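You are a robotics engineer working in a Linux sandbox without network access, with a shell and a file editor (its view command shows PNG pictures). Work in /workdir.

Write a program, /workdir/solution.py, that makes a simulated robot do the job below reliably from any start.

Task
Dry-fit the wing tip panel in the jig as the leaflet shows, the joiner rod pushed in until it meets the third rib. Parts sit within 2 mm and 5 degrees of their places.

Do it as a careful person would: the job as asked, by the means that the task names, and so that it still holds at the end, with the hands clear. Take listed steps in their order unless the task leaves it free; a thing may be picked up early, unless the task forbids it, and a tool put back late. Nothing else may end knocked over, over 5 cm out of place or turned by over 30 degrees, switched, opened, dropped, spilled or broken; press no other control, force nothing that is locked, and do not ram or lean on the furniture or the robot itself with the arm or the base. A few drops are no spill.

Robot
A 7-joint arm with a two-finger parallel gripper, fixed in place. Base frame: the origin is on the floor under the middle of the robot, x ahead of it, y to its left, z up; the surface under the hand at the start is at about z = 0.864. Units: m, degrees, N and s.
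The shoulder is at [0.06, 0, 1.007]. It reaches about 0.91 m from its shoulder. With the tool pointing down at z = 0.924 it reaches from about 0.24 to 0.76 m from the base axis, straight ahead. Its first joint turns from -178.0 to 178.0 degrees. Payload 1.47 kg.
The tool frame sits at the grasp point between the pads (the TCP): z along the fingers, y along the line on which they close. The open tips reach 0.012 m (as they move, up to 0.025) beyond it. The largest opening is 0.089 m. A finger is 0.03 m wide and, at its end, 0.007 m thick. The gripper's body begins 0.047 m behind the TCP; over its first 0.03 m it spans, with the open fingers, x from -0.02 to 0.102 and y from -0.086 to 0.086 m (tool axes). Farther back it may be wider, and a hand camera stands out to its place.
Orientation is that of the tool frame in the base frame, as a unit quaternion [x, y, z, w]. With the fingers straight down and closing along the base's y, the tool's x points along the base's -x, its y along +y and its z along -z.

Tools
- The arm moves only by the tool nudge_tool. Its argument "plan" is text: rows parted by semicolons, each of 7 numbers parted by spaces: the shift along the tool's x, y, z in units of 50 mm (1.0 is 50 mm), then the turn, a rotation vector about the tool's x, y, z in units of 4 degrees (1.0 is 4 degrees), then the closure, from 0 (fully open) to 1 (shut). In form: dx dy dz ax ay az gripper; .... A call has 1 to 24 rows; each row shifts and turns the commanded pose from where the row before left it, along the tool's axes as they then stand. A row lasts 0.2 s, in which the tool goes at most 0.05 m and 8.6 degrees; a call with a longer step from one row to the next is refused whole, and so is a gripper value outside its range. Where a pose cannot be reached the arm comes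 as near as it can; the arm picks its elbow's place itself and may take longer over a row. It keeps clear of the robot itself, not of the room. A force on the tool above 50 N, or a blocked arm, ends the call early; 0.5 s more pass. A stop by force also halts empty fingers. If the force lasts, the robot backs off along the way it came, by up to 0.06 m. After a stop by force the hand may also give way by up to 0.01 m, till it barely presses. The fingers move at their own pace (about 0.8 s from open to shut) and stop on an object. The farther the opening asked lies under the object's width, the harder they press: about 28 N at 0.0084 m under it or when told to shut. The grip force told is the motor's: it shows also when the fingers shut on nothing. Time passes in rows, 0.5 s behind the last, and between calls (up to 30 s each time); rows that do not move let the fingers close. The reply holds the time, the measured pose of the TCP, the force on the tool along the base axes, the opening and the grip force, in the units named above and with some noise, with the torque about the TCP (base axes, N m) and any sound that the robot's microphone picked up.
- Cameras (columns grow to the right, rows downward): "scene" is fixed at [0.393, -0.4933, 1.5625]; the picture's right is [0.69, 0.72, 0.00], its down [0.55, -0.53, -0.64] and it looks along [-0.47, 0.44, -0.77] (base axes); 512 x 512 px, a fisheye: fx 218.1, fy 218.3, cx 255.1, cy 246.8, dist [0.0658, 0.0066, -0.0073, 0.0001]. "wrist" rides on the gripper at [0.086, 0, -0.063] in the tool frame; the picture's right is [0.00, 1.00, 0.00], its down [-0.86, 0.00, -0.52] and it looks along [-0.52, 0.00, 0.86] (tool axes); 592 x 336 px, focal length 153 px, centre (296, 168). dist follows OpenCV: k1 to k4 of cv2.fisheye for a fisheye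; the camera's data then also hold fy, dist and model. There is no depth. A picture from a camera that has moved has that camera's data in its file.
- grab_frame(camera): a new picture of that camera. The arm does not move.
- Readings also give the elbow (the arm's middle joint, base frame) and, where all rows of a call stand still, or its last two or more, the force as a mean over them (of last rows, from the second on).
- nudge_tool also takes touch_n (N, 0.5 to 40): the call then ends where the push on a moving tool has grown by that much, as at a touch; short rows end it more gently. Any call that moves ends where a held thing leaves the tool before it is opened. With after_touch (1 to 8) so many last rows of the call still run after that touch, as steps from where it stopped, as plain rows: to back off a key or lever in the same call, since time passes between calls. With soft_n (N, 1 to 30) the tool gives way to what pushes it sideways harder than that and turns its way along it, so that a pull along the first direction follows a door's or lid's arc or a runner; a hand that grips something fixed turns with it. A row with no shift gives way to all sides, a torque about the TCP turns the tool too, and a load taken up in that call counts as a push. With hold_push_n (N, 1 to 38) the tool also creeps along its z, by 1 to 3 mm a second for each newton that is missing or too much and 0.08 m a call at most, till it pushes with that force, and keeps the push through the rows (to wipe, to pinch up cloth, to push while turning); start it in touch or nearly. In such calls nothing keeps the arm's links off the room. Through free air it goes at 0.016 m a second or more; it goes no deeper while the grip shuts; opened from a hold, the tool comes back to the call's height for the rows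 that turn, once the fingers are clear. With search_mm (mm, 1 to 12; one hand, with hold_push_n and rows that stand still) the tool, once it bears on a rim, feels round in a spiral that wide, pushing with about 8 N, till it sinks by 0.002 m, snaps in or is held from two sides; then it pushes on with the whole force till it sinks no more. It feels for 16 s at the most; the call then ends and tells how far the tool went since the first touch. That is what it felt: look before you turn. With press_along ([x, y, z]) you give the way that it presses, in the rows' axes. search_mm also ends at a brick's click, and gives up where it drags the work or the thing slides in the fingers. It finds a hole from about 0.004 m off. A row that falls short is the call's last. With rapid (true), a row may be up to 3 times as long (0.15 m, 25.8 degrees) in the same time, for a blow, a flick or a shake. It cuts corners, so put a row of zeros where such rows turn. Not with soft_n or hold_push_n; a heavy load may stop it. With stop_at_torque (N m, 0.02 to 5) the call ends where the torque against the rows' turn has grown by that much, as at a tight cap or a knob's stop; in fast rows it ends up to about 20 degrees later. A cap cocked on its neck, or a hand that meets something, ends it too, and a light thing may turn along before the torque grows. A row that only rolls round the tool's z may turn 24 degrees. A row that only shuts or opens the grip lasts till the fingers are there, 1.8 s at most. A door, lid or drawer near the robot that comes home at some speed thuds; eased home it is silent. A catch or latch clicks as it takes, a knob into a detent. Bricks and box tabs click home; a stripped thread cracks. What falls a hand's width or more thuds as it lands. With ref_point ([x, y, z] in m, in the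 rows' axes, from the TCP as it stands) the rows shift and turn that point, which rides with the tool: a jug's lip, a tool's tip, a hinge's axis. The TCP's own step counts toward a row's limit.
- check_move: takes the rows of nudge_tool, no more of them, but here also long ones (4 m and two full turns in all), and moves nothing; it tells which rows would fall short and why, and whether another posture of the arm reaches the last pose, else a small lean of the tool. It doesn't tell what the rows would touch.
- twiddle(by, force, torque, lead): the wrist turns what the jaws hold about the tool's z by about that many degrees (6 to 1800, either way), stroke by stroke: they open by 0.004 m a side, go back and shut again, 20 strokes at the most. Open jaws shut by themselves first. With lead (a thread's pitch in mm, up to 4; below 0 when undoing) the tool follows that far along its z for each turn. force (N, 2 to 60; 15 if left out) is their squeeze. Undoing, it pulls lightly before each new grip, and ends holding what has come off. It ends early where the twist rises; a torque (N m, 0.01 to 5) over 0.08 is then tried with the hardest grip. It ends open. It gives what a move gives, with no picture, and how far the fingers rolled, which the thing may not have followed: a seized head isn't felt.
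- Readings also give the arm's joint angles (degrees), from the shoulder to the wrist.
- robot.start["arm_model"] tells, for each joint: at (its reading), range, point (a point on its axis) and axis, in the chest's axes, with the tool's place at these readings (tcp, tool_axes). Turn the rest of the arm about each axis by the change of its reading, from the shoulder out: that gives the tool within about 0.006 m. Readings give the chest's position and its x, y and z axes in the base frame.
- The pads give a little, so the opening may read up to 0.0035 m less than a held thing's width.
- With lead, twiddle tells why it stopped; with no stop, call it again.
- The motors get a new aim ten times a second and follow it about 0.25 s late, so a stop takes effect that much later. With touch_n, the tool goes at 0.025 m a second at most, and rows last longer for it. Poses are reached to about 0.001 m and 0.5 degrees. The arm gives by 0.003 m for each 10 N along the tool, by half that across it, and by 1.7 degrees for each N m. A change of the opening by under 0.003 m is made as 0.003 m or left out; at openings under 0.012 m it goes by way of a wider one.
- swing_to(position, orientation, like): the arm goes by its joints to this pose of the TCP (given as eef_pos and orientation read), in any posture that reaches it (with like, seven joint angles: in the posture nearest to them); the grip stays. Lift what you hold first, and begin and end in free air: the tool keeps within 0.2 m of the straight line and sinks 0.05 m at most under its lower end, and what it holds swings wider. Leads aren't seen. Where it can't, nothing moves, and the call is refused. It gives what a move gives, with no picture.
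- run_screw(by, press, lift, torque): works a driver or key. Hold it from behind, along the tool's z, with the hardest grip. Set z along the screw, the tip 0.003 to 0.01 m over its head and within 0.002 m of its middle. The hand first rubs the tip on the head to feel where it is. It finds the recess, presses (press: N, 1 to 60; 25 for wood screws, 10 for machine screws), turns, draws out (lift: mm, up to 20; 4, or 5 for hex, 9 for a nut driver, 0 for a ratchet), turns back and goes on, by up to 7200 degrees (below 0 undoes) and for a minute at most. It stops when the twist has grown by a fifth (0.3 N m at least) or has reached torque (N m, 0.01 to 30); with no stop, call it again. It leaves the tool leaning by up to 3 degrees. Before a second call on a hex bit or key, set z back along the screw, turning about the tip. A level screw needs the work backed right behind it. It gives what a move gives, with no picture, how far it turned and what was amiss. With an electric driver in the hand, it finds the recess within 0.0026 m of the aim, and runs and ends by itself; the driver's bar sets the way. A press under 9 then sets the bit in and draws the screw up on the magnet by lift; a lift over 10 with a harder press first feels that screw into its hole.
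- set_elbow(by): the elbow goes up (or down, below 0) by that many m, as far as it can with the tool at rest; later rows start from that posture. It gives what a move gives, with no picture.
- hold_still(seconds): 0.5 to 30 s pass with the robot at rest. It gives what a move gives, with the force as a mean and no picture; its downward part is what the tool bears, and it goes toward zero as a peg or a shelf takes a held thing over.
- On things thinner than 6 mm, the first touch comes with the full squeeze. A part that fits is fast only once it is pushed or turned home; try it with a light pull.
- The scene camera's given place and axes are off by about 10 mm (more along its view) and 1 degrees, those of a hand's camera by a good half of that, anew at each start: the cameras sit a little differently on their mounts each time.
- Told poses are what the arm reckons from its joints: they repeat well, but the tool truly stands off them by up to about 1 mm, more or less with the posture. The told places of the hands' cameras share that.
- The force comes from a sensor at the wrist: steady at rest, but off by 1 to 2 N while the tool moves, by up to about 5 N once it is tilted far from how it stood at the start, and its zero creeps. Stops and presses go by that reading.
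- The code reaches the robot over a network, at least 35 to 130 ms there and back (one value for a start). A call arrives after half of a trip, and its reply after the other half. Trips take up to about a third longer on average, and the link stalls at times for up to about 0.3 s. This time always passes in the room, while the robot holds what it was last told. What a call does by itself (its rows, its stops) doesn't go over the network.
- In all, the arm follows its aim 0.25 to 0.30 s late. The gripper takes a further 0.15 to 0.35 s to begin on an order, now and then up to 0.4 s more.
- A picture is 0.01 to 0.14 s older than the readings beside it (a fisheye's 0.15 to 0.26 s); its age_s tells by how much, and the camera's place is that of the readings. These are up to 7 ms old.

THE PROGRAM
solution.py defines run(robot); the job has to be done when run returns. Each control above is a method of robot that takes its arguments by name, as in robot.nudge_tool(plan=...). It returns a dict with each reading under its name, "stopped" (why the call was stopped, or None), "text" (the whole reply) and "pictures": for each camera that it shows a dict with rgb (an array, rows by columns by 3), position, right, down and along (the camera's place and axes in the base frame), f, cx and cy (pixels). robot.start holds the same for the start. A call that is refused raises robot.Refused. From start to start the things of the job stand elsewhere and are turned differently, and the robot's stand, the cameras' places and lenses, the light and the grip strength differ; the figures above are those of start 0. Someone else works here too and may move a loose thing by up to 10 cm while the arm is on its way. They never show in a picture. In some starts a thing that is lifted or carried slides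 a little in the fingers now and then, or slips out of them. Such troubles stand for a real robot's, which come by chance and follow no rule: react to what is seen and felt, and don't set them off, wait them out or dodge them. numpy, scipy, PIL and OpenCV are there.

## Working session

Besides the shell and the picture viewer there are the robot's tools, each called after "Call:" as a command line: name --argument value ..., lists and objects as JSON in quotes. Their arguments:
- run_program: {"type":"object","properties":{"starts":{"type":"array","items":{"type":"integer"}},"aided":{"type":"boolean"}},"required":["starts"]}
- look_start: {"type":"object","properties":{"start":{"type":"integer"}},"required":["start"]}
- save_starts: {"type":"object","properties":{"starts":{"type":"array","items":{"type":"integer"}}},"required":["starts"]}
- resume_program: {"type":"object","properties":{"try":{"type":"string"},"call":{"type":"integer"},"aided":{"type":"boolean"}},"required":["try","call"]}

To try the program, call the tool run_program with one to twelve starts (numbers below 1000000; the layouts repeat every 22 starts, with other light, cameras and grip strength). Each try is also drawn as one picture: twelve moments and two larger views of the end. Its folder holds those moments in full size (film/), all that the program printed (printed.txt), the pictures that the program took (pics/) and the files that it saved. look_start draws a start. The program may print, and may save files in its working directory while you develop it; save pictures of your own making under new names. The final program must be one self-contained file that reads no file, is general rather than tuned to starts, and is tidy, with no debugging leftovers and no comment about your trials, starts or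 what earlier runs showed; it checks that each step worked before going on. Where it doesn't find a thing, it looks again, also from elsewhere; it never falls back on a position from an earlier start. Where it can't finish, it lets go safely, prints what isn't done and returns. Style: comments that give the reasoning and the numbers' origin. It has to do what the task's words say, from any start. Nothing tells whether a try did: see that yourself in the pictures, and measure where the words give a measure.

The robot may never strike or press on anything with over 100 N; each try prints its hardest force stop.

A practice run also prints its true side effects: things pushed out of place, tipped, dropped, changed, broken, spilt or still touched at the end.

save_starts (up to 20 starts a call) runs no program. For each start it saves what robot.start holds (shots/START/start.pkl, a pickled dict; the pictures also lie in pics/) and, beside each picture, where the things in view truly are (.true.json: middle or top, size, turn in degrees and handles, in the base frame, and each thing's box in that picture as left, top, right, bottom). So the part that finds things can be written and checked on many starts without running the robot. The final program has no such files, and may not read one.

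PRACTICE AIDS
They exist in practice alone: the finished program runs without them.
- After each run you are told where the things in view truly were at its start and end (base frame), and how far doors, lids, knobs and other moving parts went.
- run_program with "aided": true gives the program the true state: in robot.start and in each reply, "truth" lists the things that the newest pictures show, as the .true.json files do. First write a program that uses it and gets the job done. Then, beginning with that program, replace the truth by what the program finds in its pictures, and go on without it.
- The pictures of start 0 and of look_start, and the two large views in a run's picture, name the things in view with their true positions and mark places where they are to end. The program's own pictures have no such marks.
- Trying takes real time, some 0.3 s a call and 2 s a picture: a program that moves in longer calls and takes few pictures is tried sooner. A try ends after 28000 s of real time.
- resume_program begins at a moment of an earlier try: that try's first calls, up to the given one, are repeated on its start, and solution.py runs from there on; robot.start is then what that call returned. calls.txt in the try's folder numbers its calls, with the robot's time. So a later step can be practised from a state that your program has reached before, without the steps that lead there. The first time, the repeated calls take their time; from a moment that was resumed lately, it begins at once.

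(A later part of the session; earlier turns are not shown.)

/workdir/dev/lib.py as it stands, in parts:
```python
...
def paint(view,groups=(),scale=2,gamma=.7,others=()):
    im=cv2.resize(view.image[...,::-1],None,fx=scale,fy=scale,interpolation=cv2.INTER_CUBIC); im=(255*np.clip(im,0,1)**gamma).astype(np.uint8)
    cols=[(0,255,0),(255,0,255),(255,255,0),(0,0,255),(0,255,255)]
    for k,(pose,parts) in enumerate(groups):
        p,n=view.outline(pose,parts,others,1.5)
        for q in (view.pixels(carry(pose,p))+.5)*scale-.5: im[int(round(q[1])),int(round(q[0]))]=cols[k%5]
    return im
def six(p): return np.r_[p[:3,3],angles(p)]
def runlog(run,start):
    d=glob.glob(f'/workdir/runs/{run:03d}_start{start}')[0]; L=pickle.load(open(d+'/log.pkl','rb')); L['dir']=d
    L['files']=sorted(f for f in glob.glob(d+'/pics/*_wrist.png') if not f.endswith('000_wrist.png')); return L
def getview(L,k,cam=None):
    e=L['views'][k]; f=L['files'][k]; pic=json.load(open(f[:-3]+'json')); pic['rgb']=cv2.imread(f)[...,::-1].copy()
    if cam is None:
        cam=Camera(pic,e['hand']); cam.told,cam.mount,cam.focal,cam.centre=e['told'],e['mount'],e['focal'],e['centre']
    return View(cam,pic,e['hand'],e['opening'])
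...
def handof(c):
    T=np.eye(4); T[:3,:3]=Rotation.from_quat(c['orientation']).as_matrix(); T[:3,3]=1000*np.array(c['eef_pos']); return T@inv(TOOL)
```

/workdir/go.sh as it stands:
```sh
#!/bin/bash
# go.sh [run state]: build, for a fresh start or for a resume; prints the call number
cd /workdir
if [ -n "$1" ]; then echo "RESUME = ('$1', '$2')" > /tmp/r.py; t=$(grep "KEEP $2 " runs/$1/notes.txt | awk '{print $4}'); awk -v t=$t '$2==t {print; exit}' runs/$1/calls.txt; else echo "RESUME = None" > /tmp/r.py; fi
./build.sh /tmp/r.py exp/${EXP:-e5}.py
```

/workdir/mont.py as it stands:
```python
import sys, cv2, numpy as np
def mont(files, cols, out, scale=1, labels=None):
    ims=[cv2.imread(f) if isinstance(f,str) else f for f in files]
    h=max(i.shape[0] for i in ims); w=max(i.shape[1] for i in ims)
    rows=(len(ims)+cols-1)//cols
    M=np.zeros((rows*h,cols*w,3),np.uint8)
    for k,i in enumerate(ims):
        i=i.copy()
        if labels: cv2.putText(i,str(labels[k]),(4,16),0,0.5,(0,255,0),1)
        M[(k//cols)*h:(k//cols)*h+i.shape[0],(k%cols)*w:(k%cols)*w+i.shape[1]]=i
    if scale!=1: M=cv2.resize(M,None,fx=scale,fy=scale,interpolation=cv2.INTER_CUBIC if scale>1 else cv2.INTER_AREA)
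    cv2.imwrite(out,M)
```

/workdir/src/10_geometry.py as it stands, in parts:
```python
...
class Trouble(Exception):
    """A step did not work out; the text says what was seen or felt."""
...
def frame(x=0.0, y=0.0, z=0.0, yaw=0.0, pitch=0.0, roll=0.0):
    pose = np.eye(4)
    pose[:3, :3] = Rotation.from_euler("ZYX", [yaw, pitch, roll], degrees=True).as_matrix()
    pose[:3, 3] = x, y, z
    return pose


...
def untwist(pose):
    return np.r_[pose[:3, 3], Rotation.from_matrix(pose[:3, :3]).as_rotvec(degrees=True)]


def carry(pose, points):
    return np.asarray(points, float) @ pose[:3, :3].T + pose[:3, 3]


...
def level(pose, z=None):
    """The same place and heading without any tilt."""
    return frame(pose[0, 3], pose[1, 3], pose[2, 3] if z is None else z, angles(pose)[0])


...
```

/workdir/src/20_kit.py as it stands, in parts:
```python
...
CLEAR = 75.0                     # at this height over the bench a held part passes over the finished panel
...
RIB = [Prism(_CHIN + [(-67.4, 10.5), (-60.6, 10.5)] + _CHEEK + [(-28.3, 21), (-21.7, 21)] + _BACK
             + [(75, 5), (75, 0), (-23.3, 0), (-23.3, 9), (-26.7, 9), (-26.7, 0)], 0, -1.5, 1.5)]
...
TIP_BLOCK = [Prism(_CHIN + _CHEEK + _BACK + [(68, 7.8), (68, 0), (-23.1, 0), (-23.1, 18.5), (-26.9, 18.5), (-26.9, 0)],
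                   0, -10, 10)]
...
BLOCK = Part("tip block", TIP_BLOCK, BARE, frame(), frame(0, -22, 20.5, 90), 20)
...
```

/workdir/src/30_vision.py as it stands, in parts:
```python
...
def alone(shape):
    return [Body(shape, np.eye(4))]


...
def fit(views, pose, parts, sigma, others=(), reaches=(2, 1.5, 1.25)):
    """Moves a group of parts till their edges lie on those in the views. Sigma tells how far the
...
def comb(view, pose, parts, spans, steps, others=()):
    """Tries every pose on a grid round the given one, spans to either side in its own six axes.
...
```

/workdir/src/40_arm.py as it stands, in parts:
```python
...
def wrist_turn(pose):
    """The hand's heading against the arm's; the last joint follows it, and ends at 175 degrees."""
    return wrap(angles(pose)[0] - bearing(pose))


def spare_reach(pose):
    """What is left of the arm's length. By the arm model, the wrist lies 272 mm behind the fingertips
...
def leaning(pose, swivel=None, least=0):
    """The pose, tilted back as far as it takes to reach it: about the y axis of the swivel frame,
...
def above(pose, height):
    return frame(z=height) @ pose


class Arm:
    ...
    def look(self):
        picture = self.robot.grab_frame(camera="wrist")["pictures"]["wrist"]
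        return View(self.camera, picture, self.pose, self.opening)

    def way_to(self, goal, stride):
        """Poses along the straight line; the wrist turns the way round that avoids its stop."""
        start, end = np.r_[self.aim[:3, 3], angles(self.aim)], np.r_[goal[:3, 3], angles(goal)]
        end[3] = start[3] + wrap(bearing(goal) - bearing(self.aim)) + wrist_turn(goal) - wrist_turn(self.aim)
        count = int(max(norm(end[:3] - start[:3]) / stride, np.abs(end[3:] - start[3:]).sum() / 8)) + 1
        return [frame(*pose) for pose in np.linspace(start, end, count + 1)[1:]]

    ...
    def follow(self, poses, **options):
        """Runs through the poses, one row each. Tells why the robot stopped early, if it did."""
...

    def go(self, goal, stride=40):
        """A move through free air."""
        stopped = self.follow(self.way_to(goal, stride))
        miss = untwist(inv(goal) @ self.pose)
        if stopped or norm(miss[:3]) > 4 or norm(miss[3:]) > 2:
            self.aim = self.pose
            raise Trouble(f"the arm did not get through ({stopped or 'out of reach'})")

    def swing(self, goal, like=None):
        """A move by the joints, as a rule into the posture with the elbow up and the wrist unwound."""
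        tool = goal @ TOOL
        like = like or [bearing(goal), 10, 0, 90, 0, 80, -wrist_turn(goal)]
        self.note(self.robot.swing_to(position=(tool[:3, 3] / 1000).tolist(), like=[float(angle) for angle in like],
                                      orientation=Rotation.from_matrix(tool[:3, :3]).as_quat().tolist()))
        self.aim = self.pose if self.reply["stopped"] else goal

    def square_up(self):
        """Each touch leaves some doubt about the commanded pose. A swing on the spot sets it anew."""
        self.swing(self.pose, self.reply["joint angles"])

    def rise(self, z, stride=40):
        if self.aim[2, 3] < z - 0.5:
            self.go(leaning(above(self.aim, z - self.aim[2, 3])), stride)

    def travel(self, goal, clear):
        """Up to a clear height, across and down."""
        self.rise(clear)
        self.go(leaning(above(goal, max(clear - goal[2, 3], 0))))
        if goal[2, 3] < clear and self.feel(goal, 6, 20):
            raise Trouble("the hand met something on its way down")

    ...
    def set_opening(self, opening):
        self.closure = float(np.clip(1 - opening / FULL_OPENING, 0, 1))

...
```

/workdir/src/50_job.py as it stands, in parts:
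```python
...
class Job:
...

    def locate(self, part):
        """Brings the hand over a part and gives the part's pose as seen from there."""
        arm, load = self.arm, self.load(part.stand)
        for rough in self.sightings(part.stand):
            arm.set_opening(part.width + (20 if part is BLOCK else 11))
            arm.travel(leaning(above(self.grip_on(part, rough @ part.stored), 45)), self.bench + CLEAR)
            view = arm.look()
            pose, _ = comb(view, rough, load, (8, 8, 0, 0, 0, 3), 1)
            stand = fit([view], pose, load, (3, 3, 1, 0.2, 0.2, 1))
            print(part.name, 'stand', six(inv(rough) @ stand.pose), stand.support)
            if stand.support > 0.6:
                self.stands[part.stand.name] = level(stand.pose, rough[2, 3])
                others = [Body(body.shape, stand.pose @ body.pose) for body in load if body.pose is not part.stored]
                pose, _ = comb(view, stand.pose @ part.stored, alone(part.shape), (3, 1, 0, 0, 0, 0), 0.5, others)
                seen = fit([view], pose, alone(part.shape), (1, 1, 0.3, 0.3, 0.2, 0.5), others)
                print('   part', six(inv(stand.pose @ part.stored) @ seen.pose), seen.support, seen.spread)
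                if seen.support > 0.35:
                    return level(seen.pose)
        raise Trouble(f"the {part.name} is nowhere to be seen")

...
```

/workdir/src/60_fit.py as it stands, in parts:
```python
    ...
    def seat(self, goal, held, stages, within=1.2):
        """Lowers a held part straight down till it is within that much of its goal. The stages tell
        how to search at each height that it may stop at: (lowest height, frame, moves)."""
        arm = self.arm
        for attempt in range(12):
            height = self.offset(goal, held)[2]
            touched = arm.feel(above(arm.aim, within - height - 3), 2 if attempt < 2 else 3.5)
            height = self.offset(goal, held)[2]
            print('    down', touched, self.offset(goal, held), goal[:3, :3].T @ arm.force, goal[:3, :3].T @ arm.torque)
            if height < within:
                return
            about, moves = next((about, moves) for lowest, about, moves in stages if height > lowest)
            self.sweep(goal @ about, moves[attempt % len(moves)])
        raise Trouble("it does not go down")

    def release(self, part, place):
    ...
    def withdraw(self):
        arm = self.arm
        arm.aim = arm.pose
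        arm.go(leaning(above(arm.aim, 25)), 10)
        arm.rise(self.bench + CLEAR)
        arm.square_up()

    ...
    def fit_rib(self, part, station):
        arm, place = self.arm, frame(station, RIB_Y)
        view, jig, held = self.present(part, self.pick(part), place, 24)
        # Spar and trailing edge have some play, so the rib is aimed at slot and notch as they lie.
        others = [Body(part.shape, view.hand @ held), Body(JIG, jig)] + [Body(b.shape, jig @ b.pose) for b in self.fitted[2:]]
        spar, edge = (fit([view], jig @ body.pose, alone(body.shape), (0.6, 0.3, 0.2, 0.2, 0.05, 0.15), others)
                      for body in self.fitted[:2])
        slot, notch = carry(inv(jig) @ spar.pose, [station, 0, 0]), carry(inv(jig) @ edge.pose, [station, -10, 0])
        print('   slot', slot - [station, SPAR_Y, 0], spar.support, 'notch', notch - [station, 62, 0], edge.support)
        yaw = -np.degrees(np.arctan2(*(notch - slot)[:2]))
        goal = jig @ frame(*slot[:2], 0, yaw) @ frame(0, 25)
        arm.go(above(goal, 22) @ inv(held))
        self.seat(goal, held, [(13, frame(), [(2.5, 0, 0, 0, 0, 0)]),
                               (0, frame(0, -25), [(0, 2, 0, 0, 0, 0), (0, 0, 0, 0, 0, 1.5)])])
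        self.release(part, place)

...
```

```bash
cd /workdir; cat > /tmp/a.py <<'E'
exec(open('/workdir/dev/lib.py').read())
L=runlog(23,3)
J=L['jig']; print(six(J))
for c in L['calls']:
    print(c['t'],six(inv(J)@handof(c)),c['grip_width'],[(t['centre'],t['yaw'],t['tilt'],t['foot_top_z']) for t in c['truth'] or [] if 'outer rib' in t['name'] and t['centre'][0]>.34])
print(L['files'])
ims=[]
for k in range(len(L['views'])):
    v=getview(L,k); ims.append(paint(v,[(J@frame(125,-10),alone(RIB))] if k>1 else [],scale=1))
cv2.imwrite('v/a.png',np.vstack([np.hstack(ims[i:i+2]) for i in (0,2,4)]))
E
python3 /tmp/a.py
```

```text
[268.07 523.7  881.2  -44.56   0.     0.  ]
343.8 [125.97 -10.38  12.38  91.23 -10.02  -0.82] 0.0031 [([0.351, 0.428, 0.902], -44.0, 1, [0.888, 0.916])]
344.6 [125.97 -10.52  12.38  91.23 -10.02  -0.82] 0.0031 [([0.351, 0.428, 0.902], -44.0, 1, [0.888, 0.916])]
346.4 [125.97 -10.52  12.38  91.23 -10.02  -0.82] 0.0129 [([0.351, 0.428, 0.893], -45.0, 3, [0.88, 0.907])]
348.0 [125.56 -10.47  43.09  91.23 -10.12  -0.87] 0.0129 [([0.351, 0.428, 0.893], -45.0, 3, [0.88, 0.907])]
349.2 [ 84.99 -10.16  36.37  89.76  -9.82   0.01] 0.0129 [([0.351, 0.428, 0.893], -45.0, 3, [0.88, 0.907])]
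352.6 [ 124.49   59.97   35.8  -179.75    0.11   -0.04] 0.0129 [([0.351, 0.428, 0.893], -45.0, 3, [0.88, 0.907])]
353.9 [ 185.3    59.92   30.2  -179.96    0.11   -0.04] 0.0129 [([0.351, 0.428, 0.893], -45.0, 3, [0.88, 0.907])]
['/workdir/runs/023_start3/pics/281_wrist.png', '/workdir/runs/023_start3/pics/284_wrist.png', '/workdir/runs/023_start3/pics/286_wrist.png', '/workdir/runs/023_start3/pics/288_wrist.png', '/workdir/runs/023_start3/pics/290_wrist.png', '/workdir/runs/023_start3/pics/292_wrist.png']
```

View /workdir/v/a.png

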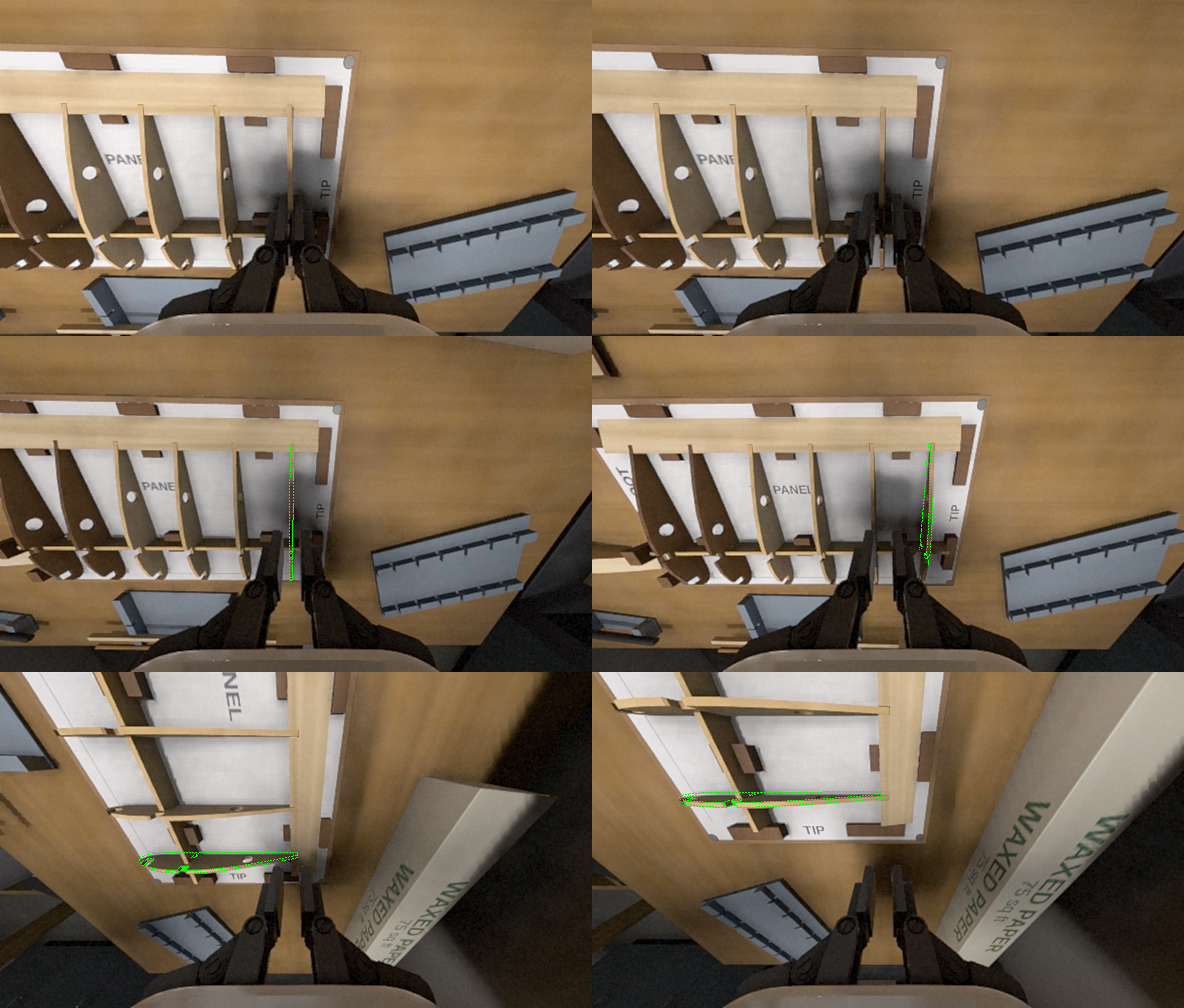

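```bash
cd /workdir; python3 - <<'E'
p='src/40_arm.py'; s=open(p).read()
old=s[s.index("    def go(self, goal"):s.index("    def swing(self")]
new='''    def go(self, goal, stride=40):
        """A move through free air. What it misses by tells how far the aim had drifted."""
        for _ in range(2):
            stopped = self.follow(self.way_to(goal, stride))
            miss = untwist(inv(goal) @ self.pose)
            if not stopped and norm(miss[:3]) < 2.5 and norm(miss[3:]) < 1.5:
                return
            if stopped:
                break
            self.square_up()
        raise Trouble(f"the arm did not get through ({stopped or 'out of reach'})")

'''
s=s.replace(old,new); open(p,'w').write(s)
p='src/60_fit.py'; s=open(p).read()
s=s.replace("        arm.aim = arm.pose\n        arm.go(leaning(above(arm.aim, 25)), 10)\n        arm.rise(self.bench + CLEAR)\n        arm.square_up()",
"        arm.follow(arm.way_to(above(arm.aim, 25), 10))\n        arm.square_up()\n        arm.rise(self.bench + CLEAR)")
s=s.replace("for attempt in range(12):","for attempt in range(7):").replace('''        raise Trouble("it does not go down")\n''','''        print('    GAVE UP')\n''')
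s=s.replace("[(13, frame(), [(2.5, 0, 0, 0, 0, 0)]),\n                               (0, frame(0, -25), [(0, 2, 0, 0, 0, 0), (0, 0, 0, 0, 0, 1.5)])])","[(0, frame(0, -25), [(0, 2, 0, 0, 0, 0), (2, 0, 0, 0, 0, 0), (0, 0, 0, 0, 0, 1.5)])], 3)")
open(p,'w').write(s)
p='src/50_job.py'; s=open(p).read()
s=s.replace('''    def locate(self, part):''','''    def which_way(self, rough):
        """Seen along its length the block looks much the same from either end, so it is looked at from the side."""
        arm = self.arm
        arm.set_opening(0)
        arm.travel(leaning(min((rough @ frame(0, 0, CLEAR, yaw) for yaw in (0, 180)), key=lambda hand: abs(wrist_turn(hand)))),
                   self.bench + CLEAR)
        view = arm.look()
        seen = [fit([view], comb(view, rough @ turn, alone(TIP_BLOCK), (9, 12, 0, 0, 0, 4), 1.5)[0], alone(TIP_BLOCK),
                    (3, 3, 1, 0.2, 0.2, 2)) for turn in (frame(), frame(0, -7, 0, 180))]
        print('   flips', seen[0].support, seen[1].support)
        return level(max(seen, key=lambda one: one.support).pose, rough[2, 3])

    def locate(self, part):''')
s=s.replace('''            arm.set_opening(part.width + (20''','''            if part is BLOCK:
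                rough = self.which_way(rough)
            arm.set_opening(part.width + (20''')
open(p,'w').write(s)
E
./go.sh; cat > dev/slips.py <<'E'
# slips.py run [starts]: true in-hand drift while carrying, and things that moved by themselves
exec(open('/workdir/dev/lib.py').read())
import os
def carried(L):
    base=None; out=[]; prev={}
    for k,c in enumerate(L['calls']):
        h=handof(c); T=c.get('truth') or []
        closed=c['grasp_force']>8
        if closed and base is None and c['grip_width']>.0015:
            near=[t for t in T if any(w in t['name'] for w in ('spar','edge','rib','block','rod')) and 'holder' not in t['name']]
            def d(t):
                q=carry(inv(h),1000*np.array(t['centre'])); return abs(q[1])*4+abs(q[0])*.3+abs(q[2])*.3
            if near:
                t=min(near,key=d); base=(t['name'],carry(inv(h),1000*np.array(t['centre'])),1000*np.array(t['centre']),t['tilt']); last=base[1]; lastc=base[2]
        elif base is not None and not closed: base=None
        elif base is not None:
            same=[t for t in T if t['name']==base[0]]
            if not same: continue
            t=min(same,key=lambda t:norm(carry(inv(h),1000*np.array(t['centre']))-last)); q=carry(inv(h),1000*np.array(t['centre']))
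            if norm(q-last)>2.2:
                print(f"   call {k} t {c['t']} {base[0]} moved in hand {q-last} total {q-base[1]} tilt {t['tilt']} w {c['grip_width']} hz {h[2,3]:.0f} {str(c['stopped'])[:70]}"); last=q
def moved(L):
    prev={}
    for k,c in enumerate(L['calls']):
        h=handof(c)
        for t in c.get('truth') or []:
            n=t['name']; p=1000*np.array(t['centre'])
            if ' rib' in n: continue
            if n in prev and norm(p-prev[n][0])>6 and c['grasp_force']<8 and not prev[n][1]: print(f"   call {k} t {c['t']} MOVED {n} by {p-prev[n][0]} yaw {prev[n][2]}->{t['yaw']} hand dist {norm(h[:3,3]-prev[n][0]):.0f}")
            prev[n]=(p,c['grasp_force']>=8,t['yaw'])
run=int(sys.argv[1])
for d in sorted(glob.glob(f'/workdir/runs/{run:03d}_start*'),key=lambda d:int(d.split('start')[1])):
    n=int(d.split('start')[1])
    if sys.argv[2:] and str(n) not in sys.argv[2:]: continue
    L=runlog(run,n); notes=open(d+'/notes.txt').read()
    print(n, 'last', [l for l in notes.splitlines() if 'KEEP' in l][-1:], 'gave up',notes.count('GAVE UP'),'pecks',notes.count('peck'), notes.strip().splitlines()[-1][:90] if 'Traceback' in notes else '')
    carried(L); moved(L)
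E
```

```text
(no output)
```

Call:
run_program --starts '[0,4,7,9,10,11,12,13]' --aided true

```text
start 0: the program ran to its end; ended at 309 s after 215 calls; force stops 0; side effects: none; picture: runs/024_start0/film.png
truly, at the start (base frame, m): slotted main spar middle [0.282, 0.33, 0.884], turned -48.0 degrees; notched trailing edge middle [0.307, 0.353, 0.886], turned -48.0 degrees; bored root rib middle [0.566, 0.118, 0.886], turned -72.0 degrees; bored root rib middle [0.54, 0.198, 0.886], turned -72.0 degrees; outer rib middle [0.532, 0.225, 0.886], turned -72.0 degrees; outer rib middle [0.549, 0.172, 0.886], turned -72.0 degrees; outer rib middle [0.558, 0.145, 0.886], turned -72.0 degrees; outer rib middle [0.575, 0.092, 0.886], turned -72.0 degrees; slotted tip block middle [0.028, 0.746, 0.877], turned 132.0 degrees; leading edge dowel middle [0.246, 0.299, 0.883], turned -48.0 degrees; square top spar middle [0.264, 0.314, 0.883], turned -48.0 degrees; carbon joiner rod middle [0.146, 0.624, 0.884], turned -19.0 degrees; rib holder middle [0.551, 0.158, 0.872], turned -72.0 degrees; stick rest middle [0.28, 0.329, 0.873], turned -48.0 degrees; wing panel leaflet middle [0.617, 0.576, 1.179], turned -45.0 degrees; waxed paper carton middle [0.686, 0.432, 0.889], turned -51.0 degrees
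truly, at the end (base frame, m): slotted main spar middle [0.386, 0.428, 0.889], turned -45.0 degrees; notched trailing edge middle [0.461, 0.503, 0.884], turned -45.0 degrees; bored root rib middle [0.35, 0.498, 0.893], turned -45.0 degrees; bored root rib middle [0.315, 0.534, 0.893], turned -45.0 degrees; outer rib middle [0.385, 0.463, 0.893], turned -45.0 degrees; outer rib middle [0.421, 0.428, 0.893], turned -45.0 degrees; outer rib middle [0.456, 0.392, 0.893], turned -45.0 degrees; outer rib middle [0.492, 0.357, 0.893], turned -45.0 degrees; slotted tip block middle [0.028, 0.746, 0.877], turned 132.0 degrees; leading edge dowel middle [0.246, 0.299, 0.883], turned -48.0 degrees; square top spar middle [0.264, 0.314, 0.883], turned -48.0 degrees; carbon joiner rod middle [0.146, 0.624, 0.884], turned -19.0 degrees; joiner rest middle [0.146, 0.625, 0.873], turned -19.0 degrees; balsa sheet middle [0.209, 0.874, 0.872], turned -43.0 degrees; balsa sheet middle [0.207, 0.893, 0.869], turned -44.0 degrees; upper left workbench drawer middle [-0.048, 0.801, 0.72], slid to 0.0 (shut 0.0, open 0.3)
truly, parts that move: upper right workbench drawer slides from 0 (shut) to 300 (open) mm: 0 at the start, 0 to 0 on the way, 0 at the end; lower right workbench drawer slides from 0 (shut) to 300 (open) mm: 0 at the start, 0 to 0 on the way, 0 at the end; upper left workbench drawer slides from 0 (shut) to 300 (open) mm: 0 at the start, 0 to 0 on the way, 0 at the end
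Trouble('the arm did not get through (out of reach)')

start 4: the program ran to its end; ended at 345 s after 234 calls; force stops 0; side effects: wj rib5 is still touched; wj tip is still touched; picture: runs/024_start4/film.png
truly, at the start (base frame, m): slotted main spar middle [0.257, 0.366, 0.884], turned -48.0 degrees; notched trailing edge middle [0.282, 0.388, 0.886], turned -48.0 degrees; bored root rib middle [0.544, 0.17, 0.886], turned -29.0 degrees; bored root rib middle [0.471, 0.211, 0.886], turned -29.0 degrees; outer rib middle [0.446, 0.224, 0.886], turned -29.0 degrees; outer rib middle [0.495, 0.197, 0.886], turned -29.0 degrees; outer rib middle [0.52, 0.184, 0.886], turned -29.0 degrees; outer rib middle [0.569, 0.157, 0.886], turned -29.0 degrees; slotted tip block middle [0.195, 0.66, 0.877], turned -43.0 degrees; leading edge dowel middle [0.222, 0.334, 0.883], turned -48.0 degrees; square top spar middle [0.239, 0.349, 0.883], turned -48.0 degrees; carbon joiner rod middle [0.058, 0.522, 0.884], turned -27.0 degrees; stick rest middle [0.255, 0.364, 0.873], turned -48.0 degrees; joiner rest middle [0.058, 0.523, 0.873], turned -27.0 degrees
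truly, at the end (base frame, m): slotted main spar middle [0.35, 0.464, 0.889], turned -45.0 degrees; notched trailing edge middle [0.426, 0.54, 0.884], turned -45.0 degrees; bored root rib middle [0.314, 0.534, 0.893], turned -45.0 degrees; bored root rib middle [0.279, 0.57, 0.893], turned -45.0 degrees; outer rib middle [0.35, 0.499, 0.893], turned -45.0 degrees; outer rib middle [0.385, 0.464, 0.893], turned -45.0 degrees; outer rib middle [0.42, 0.428, 0.893], turned -45.0 degrees; outer rib middle [0.456, 0.393, 0.893], turned -45.0 degrees; slotted tip block middle [0.461, 0.383, 0.901], turned -45.0 degrees; leading edge dowel middle [0.222, 0.334, 0.883], turned -48.0 degrees; square top spar middle [0.239, 0.349, 0.883], turned -48.0 degrees; carbon joiner rod middle [0.058, 0.522, 0.884], turned -27.0 degrees; rib holder middle [0.506, 0.188, 0.872], turned -29.0 degrees; stick rest middle [0.255, 0.364, 0.873], turned -48.0 degrees; waxed paper carton middle [0.65, 0.467, 0.889], turned -51.0 degrees; wing panel leaflet middle [0.582, 0.611, 1.179], turned -45.0 degrees
Trouble('the arm did not get through (out of reach)')

start 7: the program ran to its end; ended at 464 s after 316 calls; force stops 0; side effects: none; picture: runs/024_start7/film.png
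truly, at the start (base frame, m): slotted main spar middle [0.127, 0.395, 0.884], turned -44.0 degrees; notched trailing edge middle [0.151, 0.419, 0.886], turned -44.0 degrees; bored root rib middle [0.379, 0.196, 0.886], turned -54.0 degrees; bored root rib middle [0.33, 0.264, 0.886], turned -54.0 degrees; outer rib middle [0.314, 0.287, 0.886], turned -54.0 degrees; outer rib middle [0.347, 0.241, 0.886], turned -54.0 degrees; outer rib middle [0.363, 0.219, 0.886], turned -54.0 degrees; outer rib middle [0.396, 0.173, 0.886], turned -54.0 degrees; slotted tip block middle [0.05, 0.731, 0.877], turned 116.0 degrees; leading edge dowel middle [0.094, 0.361, 0.883], turned -44.0 degrees; square top spar middle [0.11, 0.378, 0.883], turned -44.0 degrees; carbon joiner rod middle [-0.061, 0.588, 0.884], turned -23.0 degrees; stick rest middle [0.126, 0.393, 0.873], turned -44.0 degrees; joiner rest middle [-0.061, 0.589, 0.873], turned -23.0 degrees; wing panel leaflet middle [0.476, 0.646, 1.179], turned -45.0 degrees; upper right workbench drawer middle [0.213, 0.469, 0.72], slid to 0.0 (shut 0.0, open 0.3)
truly, at the end (base frame, m): slotted main spar middle [0.244, 0.498, 0.889], turned -45.0 degrees; notched trailing edge middle [0.32, 0.574, 0.884], turned -45.0 degrees; bored root rib middle [0.209, 0.569, 0.893], turned -45.0 degrees; bored root rib middle [0.173, 0.604, 0.893], turned -45.0 degrees; outer rib middle [0.244, 0.533, 0.893], turned -45.0 degrees; outer rib middle [0.279, 0.498, 0.893], turned -45.0 degrees; outer rib middle [0.315, 0.463, 0.893], turned -45.0 degrees; outer rib middle [0.35, 0.427, 0.893], turned -45.0 degrees; slotted tip block middle [0.356, 0.417, 0.893], turned -45.0 degrees; leading edge dowel middle [0.209, 0.478, 0.893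], turned -45.0 degrees; square top spar middle [0.237, 0.505, 0.904], turned -45.0 degrees; carbon joiner rod middle [0.197, 0.58, 0.892], turned 135.0 degrees; stick rest middle [0.126, 0.394, 0.873], turned -44.0 degrees; upper right workbench drawer middle [0.213, 0.469, 0.72], slid to 0.0 (shut 0.0, open 0.3); wing panel leaflet middle [0.476, 0.646, 1.179], turned -45.0 degrees; rib holder middle [0.353, 0.228, 0.872], turned -54.0 degrees
truly, parts that move: upper right workbench drawer slides from 0 (shut) to 300 (open) mm: 0 at the start, 0 to 0 on the way, 0 at the end; lower right workbench drawer slides from 0 (shut) to 300 (open) mm: 0 at the start, 0 to 0 on the way, 0 at the end

start 9: the program ran to its end; ended at 342 s after 229 calls; force stops 0; side effects: none; picture: runs/024_start9/film.png
truly, at the start (base frame, m): slotted main spar middle [0.289, 0.392, 0.884], turned -52.0 degrees; notched trailing edge middle [0.315, 0.413, 0.886], turned -52.0 degrees; bored root rib middle [0.582, 0.19, 0.886], turned -27.0 degrees; bored root rib middle [0.507, 0.228, 0.886], turned -27.0 degrees; outer rib middle [0.482, 0.241, 0.886], turned -27.0 degrees; outer rib middle [0.532, 0.216, 0.886], turned -27.0 degrees; outer rib middle [0.557, 0.203, 0.886], turned -27.0 degrees; outer rib middle [0.607, 0.178, 0.886], turned -27.0 degrees; slotted tip block middle [0.066, 0.771, 0.877], turned -99.0 degrees; leading edge dowel middle [0.251, 0.363, 0.883], turned -52.0 degrees; square top spar middle [0.27, 0.377, 0.883], turned -52.0 degrees; carbon joiner rod middle [0.152, 0.631, 0.884], turned -59.0 degrees; rib holder middle [0.543, 0.207, 0.872], turned -27.0 degrees
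truly, at the end (base frame, m): slotted main spar middle [0.386, 0.498, 0.889], turned -45.0 degrees; notched trailing edge middle [0.461, 0.575, 0.884], turned -45.0 degrees; bored root rib middle [0.35, 0.569, 0.893], turned -45.0 degrees; bored root rib middle [0.314, 0.604, 0.893], turned -45.0 degrees; outer rib middle [0.385, 0.534, 0.893], turned -45.0 degrees; outer rib middle [0.421, 0.499, 0.893], turned -45.0 degrees; outer rib middle [0.456, 0.463, 0.893], turned -45.0 degrees; outer rib middle [0.492, 0.428, 0.893], turned -45.0 degrees; slotted tip block middle [0.066, 0.771, 0.877], turned -99.0 degrees; leading edge dowel middle [0.251, 0.363, 0.883], turned -52.0 degrees; square top spar middle [0.27, 0.377, 0.883], turned -52.0 degrees; carbon joiner rod middle [0.152, 0.631, 0.884], turned -59.0 degrees; joiner rest middle [0.153, 0.632, 0.873], turned -59.0 degrees; balsa sheet middle [0.209, 0.945, 0.872], turned -43.0 degrees; balsa sheet middle [0.207, 0.964, 0.869], turned -44.0 degrees; balsa sheet middle [0.205, 0.983, 0.866], turned -46.0 degrees
Trouble('the arm did not get through (out of reach)')

start 10: the program ran to its end; ended at 318 s after 226 calls; force stops 0; side effects: none; picture: runs/024_start10/film.png
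truly, at the start (base frame, m): slotted main spar middle [0.19, 0.489, 0.884], turned -54.0 degrees; notched trailing edge middle [0.217, 0.508, 0.886], turned -54.0 degrees; bored root rib middle [0.541, 0.274, 0.886], turned -80.0 degrees; bored root rib middle [0.527, 0.356, 0.886], turned -80.0 degrees; outer rib middle [0.522, 0.384, 0.886], turned -80.0 degrees; outer rib middle [0.532, 0.329, 0.886], turned -80.0 degrees; outer rib middle [0.536, 0.301, 0.886], turned -80.0 degrees; outer rib middle [0.546, 0.246, 0.886], turned -80.0 degrees; slotted tip block middle [0.12, 0.768, 0.877], turned -101.0 degrees; leading edge dowel middle [0.151, 0.461, 0.883], turned -54.0 degrees; square top spar middle [0.17, 0.475, 0.883], turned -54.0 degrees; carbon joiner rod middle [-0.004, 0.654, 0.884], turned -58.0 degrees; stick rest middle [0.188, 0.487, 0.873], turned -54.0 degrees; joiner rest middle [-0.003, 0.654, 0.873], turned -58.0 degrees; wing panel leaflet middle [0.553, 0.714, 1.179], turned -44.0 degrees; rib holder middle [0.532, 0.315, 0.872], turned -80.0 degrees
truly, at the end (base frame, m): notched trailing edge middle [0.39, 0.645, 0.884], turned -45.0 degrees; bored root rib middle [0.279, 0.64, 0.893], turned -45.0 degrees; bored root rib middle [0.244, 0.675, 0.893], turned -45.0 degrees; outer rib middle [0.315, 0.604, 0.893], turned -45.0 degrees; outer rib middle [0.35, 0.569, 0.893], turned -45.0 degrees; outer rib middle [0.386, 0.534, 0.893], turned -45.0 degrees; outer rib middle [0.421, 0.499, 0.893], turned -45.0 degrees; slotted tip block middle [0.12, 0.768, 0.877], turned -101.0 degrees; leading edge dowel middle [0.151, 0.461, 0.883], turned -54.0 degrees; square top spar middle [0.17, 0.474, 0.883], turned -54.0 degrees; carbon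 joiner rod middle [-0.004, 0.654, 0.884], turned -58.0 degrees; joiner rest middle [-0.003, 0.654, 0.873], turned -58.0 degrees; balsa sheet middle [0.138, 1.015, 0.872], turned -43.0 degrees; balsa sheet middle [0.136, 1.035, 0.869], turned -44.0 degrees; stick rest middle [0.188, 0.487, 0.873], turned -54.0 degrees; balsa sheet middle [0.134, 1.054, 0.866], turned -46.0 degrees
Trouble('the arm did not get through (out of reach)')

start 11: the program ran to its end; ended at 486 s after 346 calls; force stops 0; side effects: none; picture: runs/024_start11/film.png
truly, at the start (base frame, m): slotted main spar middle [0.26, 0.336, 0.884], turned -46.0 degrees; notched trailing edge middle [0.284, 0.359, 0.886], turned -46.0 degrees; bored root rib middle [0.563, 0.184, 0.886], turned -68.0 degrees; bored root rib middle [0.532, 0.262, 0.886], turned -68.0 degrees; outer rib middle [0.521, 0.288, 0.886], turned -68.0 degrees; outer rib middle [0.542, 0.236, 0.886], turned -68.0 degrees; outer rib middle [0.553, 0.21, 0.886], turned -68.0 degrees; outer rib middle [0.574, 0.158, 0.886], turned -68.0 degrees; slotted tip block middle [-0.013, 0.719, 0.877], turned -47.0 degrees; leading edge dowel middle [0.226, 0.303, 0.883], turned -46.0 degrees; square top spar middle [0.242, 0.319, 0.883], turned -46.0 degrees; carbon joiner rod middle [0.084, 0.576, 0.884], turned -79.0 degrees; rib holder middle [0.545, 0.222, 0.872], turned -68.0 degrees; stick rest middle [0.258, 0.335, 0.873], turned -46.0 degrees
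truly, at the end (base frame, m): slotted main spar middle [0.35, 0.463, 0.889], turned -45.0 degrees; notched trailing edge middle [0.426, 0.539, 0.886], turned -45.0 degrees; bored root rib middle [0.315, 0.534, 0.893], turned -45.0 degrees; bored root rib middle [0.28, 0.569, 0.893], turned -45.0 degrees; outer rib middle [0.35, 0.498, 0.893], turned -45.0 degrees; outer rib middle [0.386, 0.463, 0.893], turned -45.0 degrees; outer rib middle [0.421, 0.428, 0.893], turned -45.0 degrees; outer rib middle [0.456, 0.393, 0.893], turned -45.0 degrees; slotted tip block middle [0.462, 0.382, 0.893], turned -45.0 degrees; leading edge dowel middle [0.314, 0.444, 0.893], turned -45.0 degrees; square top spar middle [0.342, 0.471, 0.904], turned -45.0 degrees; carbon joiner rod middle [0.303, 0.545, 0.892], turned 135.0 degrees; stick rest middle [0.258, 0.334, 0.873], turned -47.0 degrees; wing panel leaflet middle [0.582, 0.611, 1.179], turned -45.0 degrees; joiner rest middle [0.085, 0.576, 0.873], turned -79.0 degrees; rib holder middle [0.545, 0.223, 0.872], turned -68.0 degrees

start 12: the program ran to its end; ended at 491 s after 347 calls; force stops 0; side effects: none; picture: runs/024_start12/film.png
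truly, at the start (base frame, m): slotted main spar middle [0.295, 0.378, 0.884], turned -49.0 degrees; notched trailing edge middle [0.32, 0.401, 0.886], turned -49.0 degrees; bored root rib middle [0.561, 0.178, 0.886], turned -64.0 degrees; bored root rib middle [0.524, 0.253, 0.886], turned -64.0 degrees; outer rib middle [0.512, 0.278, 0.886], turned -64.0 degrees; outer rib middle [0.537, 0.228, 0.886], turned -64.0 degrees; outer rib middle [0.549, 0.203, 0.886], turned -64.0 degrees; outer rib middle [0.573, 0.152, 0.886], turned -64.0 degrees; slotted tip block middle [0.202, 0.717, 0.877], turned 163.0 degrees; leading edge dowel middle [0.259, 0.347, 0.883], turned -49.0 degrees; square top spar middle [0.277, 0.362, 0.883], turned -49.0 degrees; carbon joiner rod middle [0.095, 0.588, 0.884], turned -12.0 degrees; stick rest middle [0.293, 0.377, 0.873], turned -49.0 degrees; joiner rest middle [0.096, 0.589, 0.873], turned -12.0 degrees
truly, at the end (base frame, m): slotted main spar middle [0.385, 0.498, 0.889], turned -45.0 degrees; notched trailing edge middle [0.461, 0.574, 0.884], turned -45.0 degrees; bored root rib middle [0.35, 0.569, 0.893], turned -45.0 degrees; bored root rib middle [0.315, 0.604, 0.893], turned -45.0 degrees; outer rib middle [0.385, 0.533, 0.893], turned -45.0 degrees; outer rib middle [0.421, 0.498, 0.893], turned -45.0 degrees; outer rib middle [0.456, 0.463, 0.893], turned -45.0 degrees; outer rib middle [0.491, 0.428, 0.893], turned -45.0 degrees; slotted tip block middle [0.497, 0.417, 0.893], turned -45.0 degrees; leading edge dowel middle [0.35, 0.479, 0.893], turned -45.0 degrees; square top spar middle [0.378, 0.506, 0.904], turned -45.0 degrees; carbon joiner rod middle [0.338, 0.58, 0.892], turned 135.0 degrees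; stick rest middle [0.293, 0.377, 0.873], turned -49.0 degrees; upper right workbench drawer middle [0.354, 0.47, 0.72], slid to 0.0 (shut 0.0, open 0.3); wing panel leaflet middle [0.619, 0.638, 1.179], turned -45.0 degrees; joiner rest middle [0.096, 0.589, 0.873], turned -12.0 degrees
truly, parts that move: upper right workbench drawer slides from 0 (shut) to 300 (open) mm: 0 at the start, 0 to 0 on the way, 0 at the end; lower right workbench drawer slides from 0 (shut) to 300 (open) mm: 0 at the start, 0 to 0 on the way, 0 at the end

start 13: the program ran to its end; ended at 315 s after 213 calls; force stops 0; side effects: none; picture: runs/024_start13/film.png
truly, at the start (base frame, m): slotted main spar middle [0.214, 0.398, 0.884], turned -39.0 degrees; notched trailing edge middle [0.236, 0.425, 0.886], turned -39.0 degrees; bored root rib middle [0.603, 0.257, 0.886], turned -57.0 degrees; bored root rib middle [0.557, 0.328, 0.886], turned -57.0 degrees; outer rib middle [0.541, 0.351, 0.886], turned -57.0 degrees; outer rib middle [0.572, 0.304, 0.886], turned -57.0 degrees; outer rib middle [0.588, 0.281, 0.886], turned -57.0 degrees; outer rib middle [0.618, 0.234, 0.886], turned -57.0 degrees; slotted tip block middle [0.096, 0.764, 0.877], turned 35.0 degrees; leading edge dowel middle [0.184, 0.362, 0.883], turned -39.0 degrees; square top spar middle [0.199, 0.38, 0.883], turned -39.0 degrees; carbon joiner rod middle [0.018, 0.622, 0.884], turned -54.0 degrees; stick rest middle [0.213, 0.397, 0.873], turned -39.0 degrees
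truly, at the end (base frame, m): slotted main spar middle [0.314, 0.499, 0.889], turned -45.0 degrees; notched trailing edge middle [0.39, 0.575, 0.884], turned -45.0 degrees; bored root rib middle [0.279, 0.569, 0.893], turned -45.0 degrees; bored root rib middle [0.243, 0.605, 0.893], turned -45.0 degrees; outer rib middle [0.314, 0.534, 0.893], turned -45.0 degrees; outer rib middle [0.349, 0.499, 0.893], turned -45.0 degrees; outer rib middle [0.385, 0.464, 0.893], turned -45.0 degrees; outer rib middle [0.421, 0.429, 0.893], turned -45.0 degrees; slotted tip block middle [0.096, 0.764, 0.877], turned 35.0 degrees; leading edge dowel middle [0.184, 0.362, 0.883], turned -40.0 degrees; square top spar middle [0.199, 0.38, 0.883], turned -40.0 degrees; carbon joiner rod middle [0.018, 0.622, 0.884], turned -54.0 degrees; joiner rest middle [0.019, 0.622, 0.873], turned -54.0 degrees; balsa sheet middle [0.138, 0.945, 0.872], turned -43.0 degrees; balsa sheet middle [0.136, 0.964, 0.869], turned -44.0 degrees; balsa sheet middle [0.134, 0.983, 0.866], turned -46.0 degrees
truly, parts that move: upper right workbench drawer slides from 0 (shut) to 300 (open) mm: 0 at the start, 0 to 0 on the way, 0 at the end
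Trouble('the arm did not get through (out of reach)')
```

```bash
cd /workdir; python3 dev/slips.py 24; for s in 0 4 9 10 13; do grep -E "in (which_way|locate|pick|fit_block|withdraw|press|sightings)" runs/024_start$s/notes.txt | tr -s ' ' | tr '\n' ';'; echo; done
```

```text
0 last ['KEEP rib6 t 263.3'] gave up 0 pecks 0 <run_path>.Trouble: the arm did not get through (out of reach)
 File "solution.py", line 907, in fit_block; File "solution.py", line 774, in pick; File "solution.py", line 756, in locate;
 File "solution.py", line 932, in fit_block;
 File "solution.py", line 907, in fit_block; File "solution.py", line 774, in pick; File "solution.py", line 756, in locate;
 File "solution.py", line 907, in fit_block; File "solution.py", line 774, in pick; File "solution.py", line 756, in locate;
 File "solution.py", line 907, in fit_block; File "solution.py", line 774, in pick; File "solution.py", line 756, in locate;Traceback (most recent call last):
  File "/workdir/dev/slips.py", line 37, in <module>
    carried(L); moved(L)
                ~~~~~^^^
  File "/workdir/dev/slips.py", line 30, in moved
    prev[n]=(p,c['grasp_force']>=8,t['yaw'])
                                   ~^^^^^^^
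KeyError: 'yaw'
```

```bash
cd /workdir; sed -i "s/            if ' rib' in n: continue/            if ' rib' in n or 'yaw' not in t or 'sheet' in n: continue/" dev/slips.py; python3 dev/slips.py 24; tail -n 22 runs/024_start4/notes.txt | head -12 | cut -c1-150
```

```text
0 last ['KEEP rib6 t 263.3'] gave up 0 pecks 0 <run_path>.Trouble: the arm did not get through (out of reach)
4 last ['KEEP rib6 t 280.7'] gave up 0 pecks 0 <run_path>.Trouble: the arm did not get through (out of reach)
   call 34 t 68.5 notched trailing edge moved in hand [ 0.58 -0.41 -3.  ] total [ 0.58 -0.41 -3.  ] tilt 2 w 0.026 hz 939 None
7 last ['KEEP rod t 460.7'] gave up 0 pecks 2 
   call 103 t 181.8 outer rib moved in hand [-0.66 -0.33 -3.24] total [-0.66 -0.33 -3.24] tilt 0 w 0.0033 hz 938 None
9 last ['KEEP rib6 t 317.2'] gave up 0 pecks 0 <run_path>.Trouble: the arm did not get through (out of reach)
10 last ['KEEP rib6 t 296.1'] gave up 0 pecks 0 <run_path>.Trouble: the arm did not get through (out of reach)
11 last ['KEEP rod t 482.4'] gave up 0 pecks 2 
   call 286 t 459.3 carbon joiner rod moved in hand [ 1.56  1.98 -0.33] total [ 1.56  1.98 -0.33] tilt 13 w 0.0099 hz 938 None
12 last ['KEEP rod t 487.6'] gave up 1 pecks 6 
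13 last ['KEEP rib6 t 288.1'] gave up 0 pecks 0 <run_path>.Trouble: the arm did not get through (out of reach)
    down True [-1.95  0.2  19.57  0.05  0.02 -0.16] [-0.07 -0.35  0.8 ] [ 0.09 -0.01 -0.01]
      sweep (0, 2, 0, 0, 0, 0) False [ 0.42 -1.41  3.4 ]
    down True [-2.2  -0.84 18.11  0.16 -0.03 -0.16] [ 0.21 -0.35 -0.1 ] [ 0.06 -0.    0.01]
      sweep (0, 2, 0, 0, 0, 0) False [ 0.07 -0.21  0.4 ]
    down True [-2.07 -0.17 17.63  0.2   0.08 -0.16] [ 0.07 -0.35  0.4 ] [ 0.04 -0.01 -0.01]
      sweep (0, 2, 0, 0, 0, 0) False [ 0.14 -0.42  0.5 ]
    down True [-1.96  0.4  16.67  0.31  0.03 -0.16] [-0.   -0.42  0.8 ] [ 0.08 -0.01  0.  ]
      sweep (0, 2, 0, 0, 0, 0) True [-0.   -1.41  2.9 ]
    down True [-1.81  0.72 15.55  0.26 -0.07 -0.16] [ 0.28 -0.14 -0.1 ] [0.03 0.01 0.  ]
      sweep (0, 2, 0, 0, 0, 0) False [ 1.13 -0.14  0.2 ]
    down False [-1.63  0.85  6.61  0.16 -0.03 -0.16] [ 0.92 -0.64  3.1 ] [0.   0.01 0.01]
Traceback (most recent call last):
```

```bash
cd /workdir; cat > /tmp/a.py <<'E'
exec(open('/workdir/dev/lib.py').read())
for n in (0,13,4):
    L=runlog(24,n); J=L['jig']
    for c in L['calls'][-6:]:
        h=handof(c); print(c['t'],six(h),round(spare_reach(h),1),round(wrist_turn(h)),c['joint angles'],str(c['stopped'])[:60]); 
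    print([l for l in L['calls'][-2]['text'].splitlines()[11:]])
E
python3 /tmp/a.py; grep flips runs/024*/notes.txt; grep -A3 "KEEP rib6" runs/024_start0/notes.txt | cut -c1-150
```

```text
303.2 [ 25.8  743.27 940.63 132.75  -9.98  -8.19] 13.1 40 [78.5, 54.6, 34.6, 44.9, -29.8, 73.7, -29.3] None
304.0 [ 24.91 743.27 939.23 132.59 -10.    -8.18] 13.5 40 [78.6, 54.6, 34.6, 45.0, -29.8, 73.6, -29.2] None
305.9 [ 26.45 743.44 937.9  106.9   -9.83  -2.86] 0.9 14 [88.7, 66.5, 26.1, 18.3, -25.1, 86.7, -10.0] None
306.7 [ 26.45 743.34 938.1  106.99  -9.83  -2.87] 1.0 14 [88.7, 66.5, 26.2, 18.4, -25.1, 86.7, -10.0] None
307.9 [ 27.88 742.83 936.98  94.91  -9.97  -0.35] 0.6 2 [88.8, 66.3, 23.1, 18.5, -21.8, 86.5, 1.2] None
308.7 [ 27.72 742.7  937.07  94.84  -9.89  -0.42] 0.3 2 [88.4, 65.2, 23.2, 20.7, -21.8, 85.7, 1.6] None
['chest position: [0.0, 0.0, 1.0069]', 'chest axes: [[1.0, 0.0, 0.0], [0.0, 1.0, 0.0], [0.0, 0.0, 1.0]]']
308.9 [ 97.4  761.23 939.8   33.46 -10.38  13.62] 15.9 -54 [81.9, 51.0, 11.8, 48.0, -10.6, 64.7, 56.5] None
309.6 [ 97.4  761.23 939.9   33.46 -10.38  13.62] 15.9 -54 [81.9, 51.0, 11.8, 48.0, -10.6, 64.7, 56.5] None
311.7 [ 97.05 757.61 938.14  61.95 -11.32   6.36] 0.1 -25 [84.7, 63.4, 9.7, 24.0, -7.9, 80.0, 25.9] None
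312.5 [ 97.25 757.61 938.14  61.95 -11.32   6.36] 0.1 -25 [84.7, 63.4, 9.7, 24.0, -7.9, 79.9, 26.0] None
313.9 [ 97.15 755.09 937.89  76.91 -12.22   2.47] 0.4 -10 [85.7, 65.6, 8.1, 19.6, -7.4, 82.5, 11.2] None
314.9 [ 97.25 755.09 937.69  76.91 -12.22   2.47] 0.5 -10 [85.7, 65.7, 8.1, 19.5, -7.4, 82.5, 11.2] None
['chest position: [-0.0001, 0.0001, 1.0069]', 'chest axes: [[1.0, 0.0, 0.0], [0.0, 1.0, 0.0], [0.0, 0.0, 1.0]]']
340.2 [447.91 370.49 917.1   44.92  -0.98  -0.03] 158.7 1 [29.7, 13.4, 15.3, 105.1, -4.1, 60.9, 1.7] None
341.4 [448.19 370.44 907.5   44.92  -1.02   0.07] 162.2 1 [29.6, 14.0, 15.3, 106.0, -4.2, 59.5, 1.6] None
342.2 [448.19 370.44 907.5   44.92  -1.02   0.07] 162.2 1 [29.6, 14.0, 15.3, 106.0, -4.2, 59.5, 1.6] None
343.1 [448.09 370.34 907.6   44.92  -1.02   0.07] 162.3 1 [29.6, 14.0, 15.3, 106.0, -4.2, 59.6, 1.6] None
343.9 [448.29 370.44 907.5   44.92  -1.02   0.07] 162.1 1 [29.6, 14.0, 15.3, 106.0, -4.1, 59.5, 1.6] None
344.7 [448.19 370.44 907.6   44.92  -1.02   0.07] 162.2 1 [29.6, 14.1, 15.3, 106.0, -4.2, 59.6, 1.6] None
['chest axes: [[1.0, 0.0, 0.0001], [0.0, 1.0, 0.0001], [-0.0001, -0.0001, 1.0]]']
runs/024_start0/notes.txt:   flips 0.24 0.28
runs/024_start0/notes.txt:   flips 0.28 0.3
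runs/024_start0/notes.txt:   flips 0.94 0.54
runs/024_start10/notes.txt:   flips 0.93 0.57
runs/024_start11/notes.txt:   flips 0.88 0.5
runs/024_start11/notes.txt:   flips 0.86 0.47
runs/024_start12/notes.txt:   flips 0.95 0.5
runs/024_start12/notes.txt:   flips 0.96 0.51
runs/024_start13/notes.txt:   flips 0.51 0.89
runs/024_start4/notes.txt:   flips 0.85 0.42
runs/024_start7/notes.txt:   flips 0.97 0.52
runs/024_start7/notes.txt:   flips 0.97 0.48
runs/024_start9/notes.txt:   flips 0.6 0.89
KEEP rib6 t 263.3
   flips 0.24 0.28
tip block stand [ 4.93  3.36  0.29 -3.32 -0.07 -0.  ] 0.5
   flips 0.28 0.3
```

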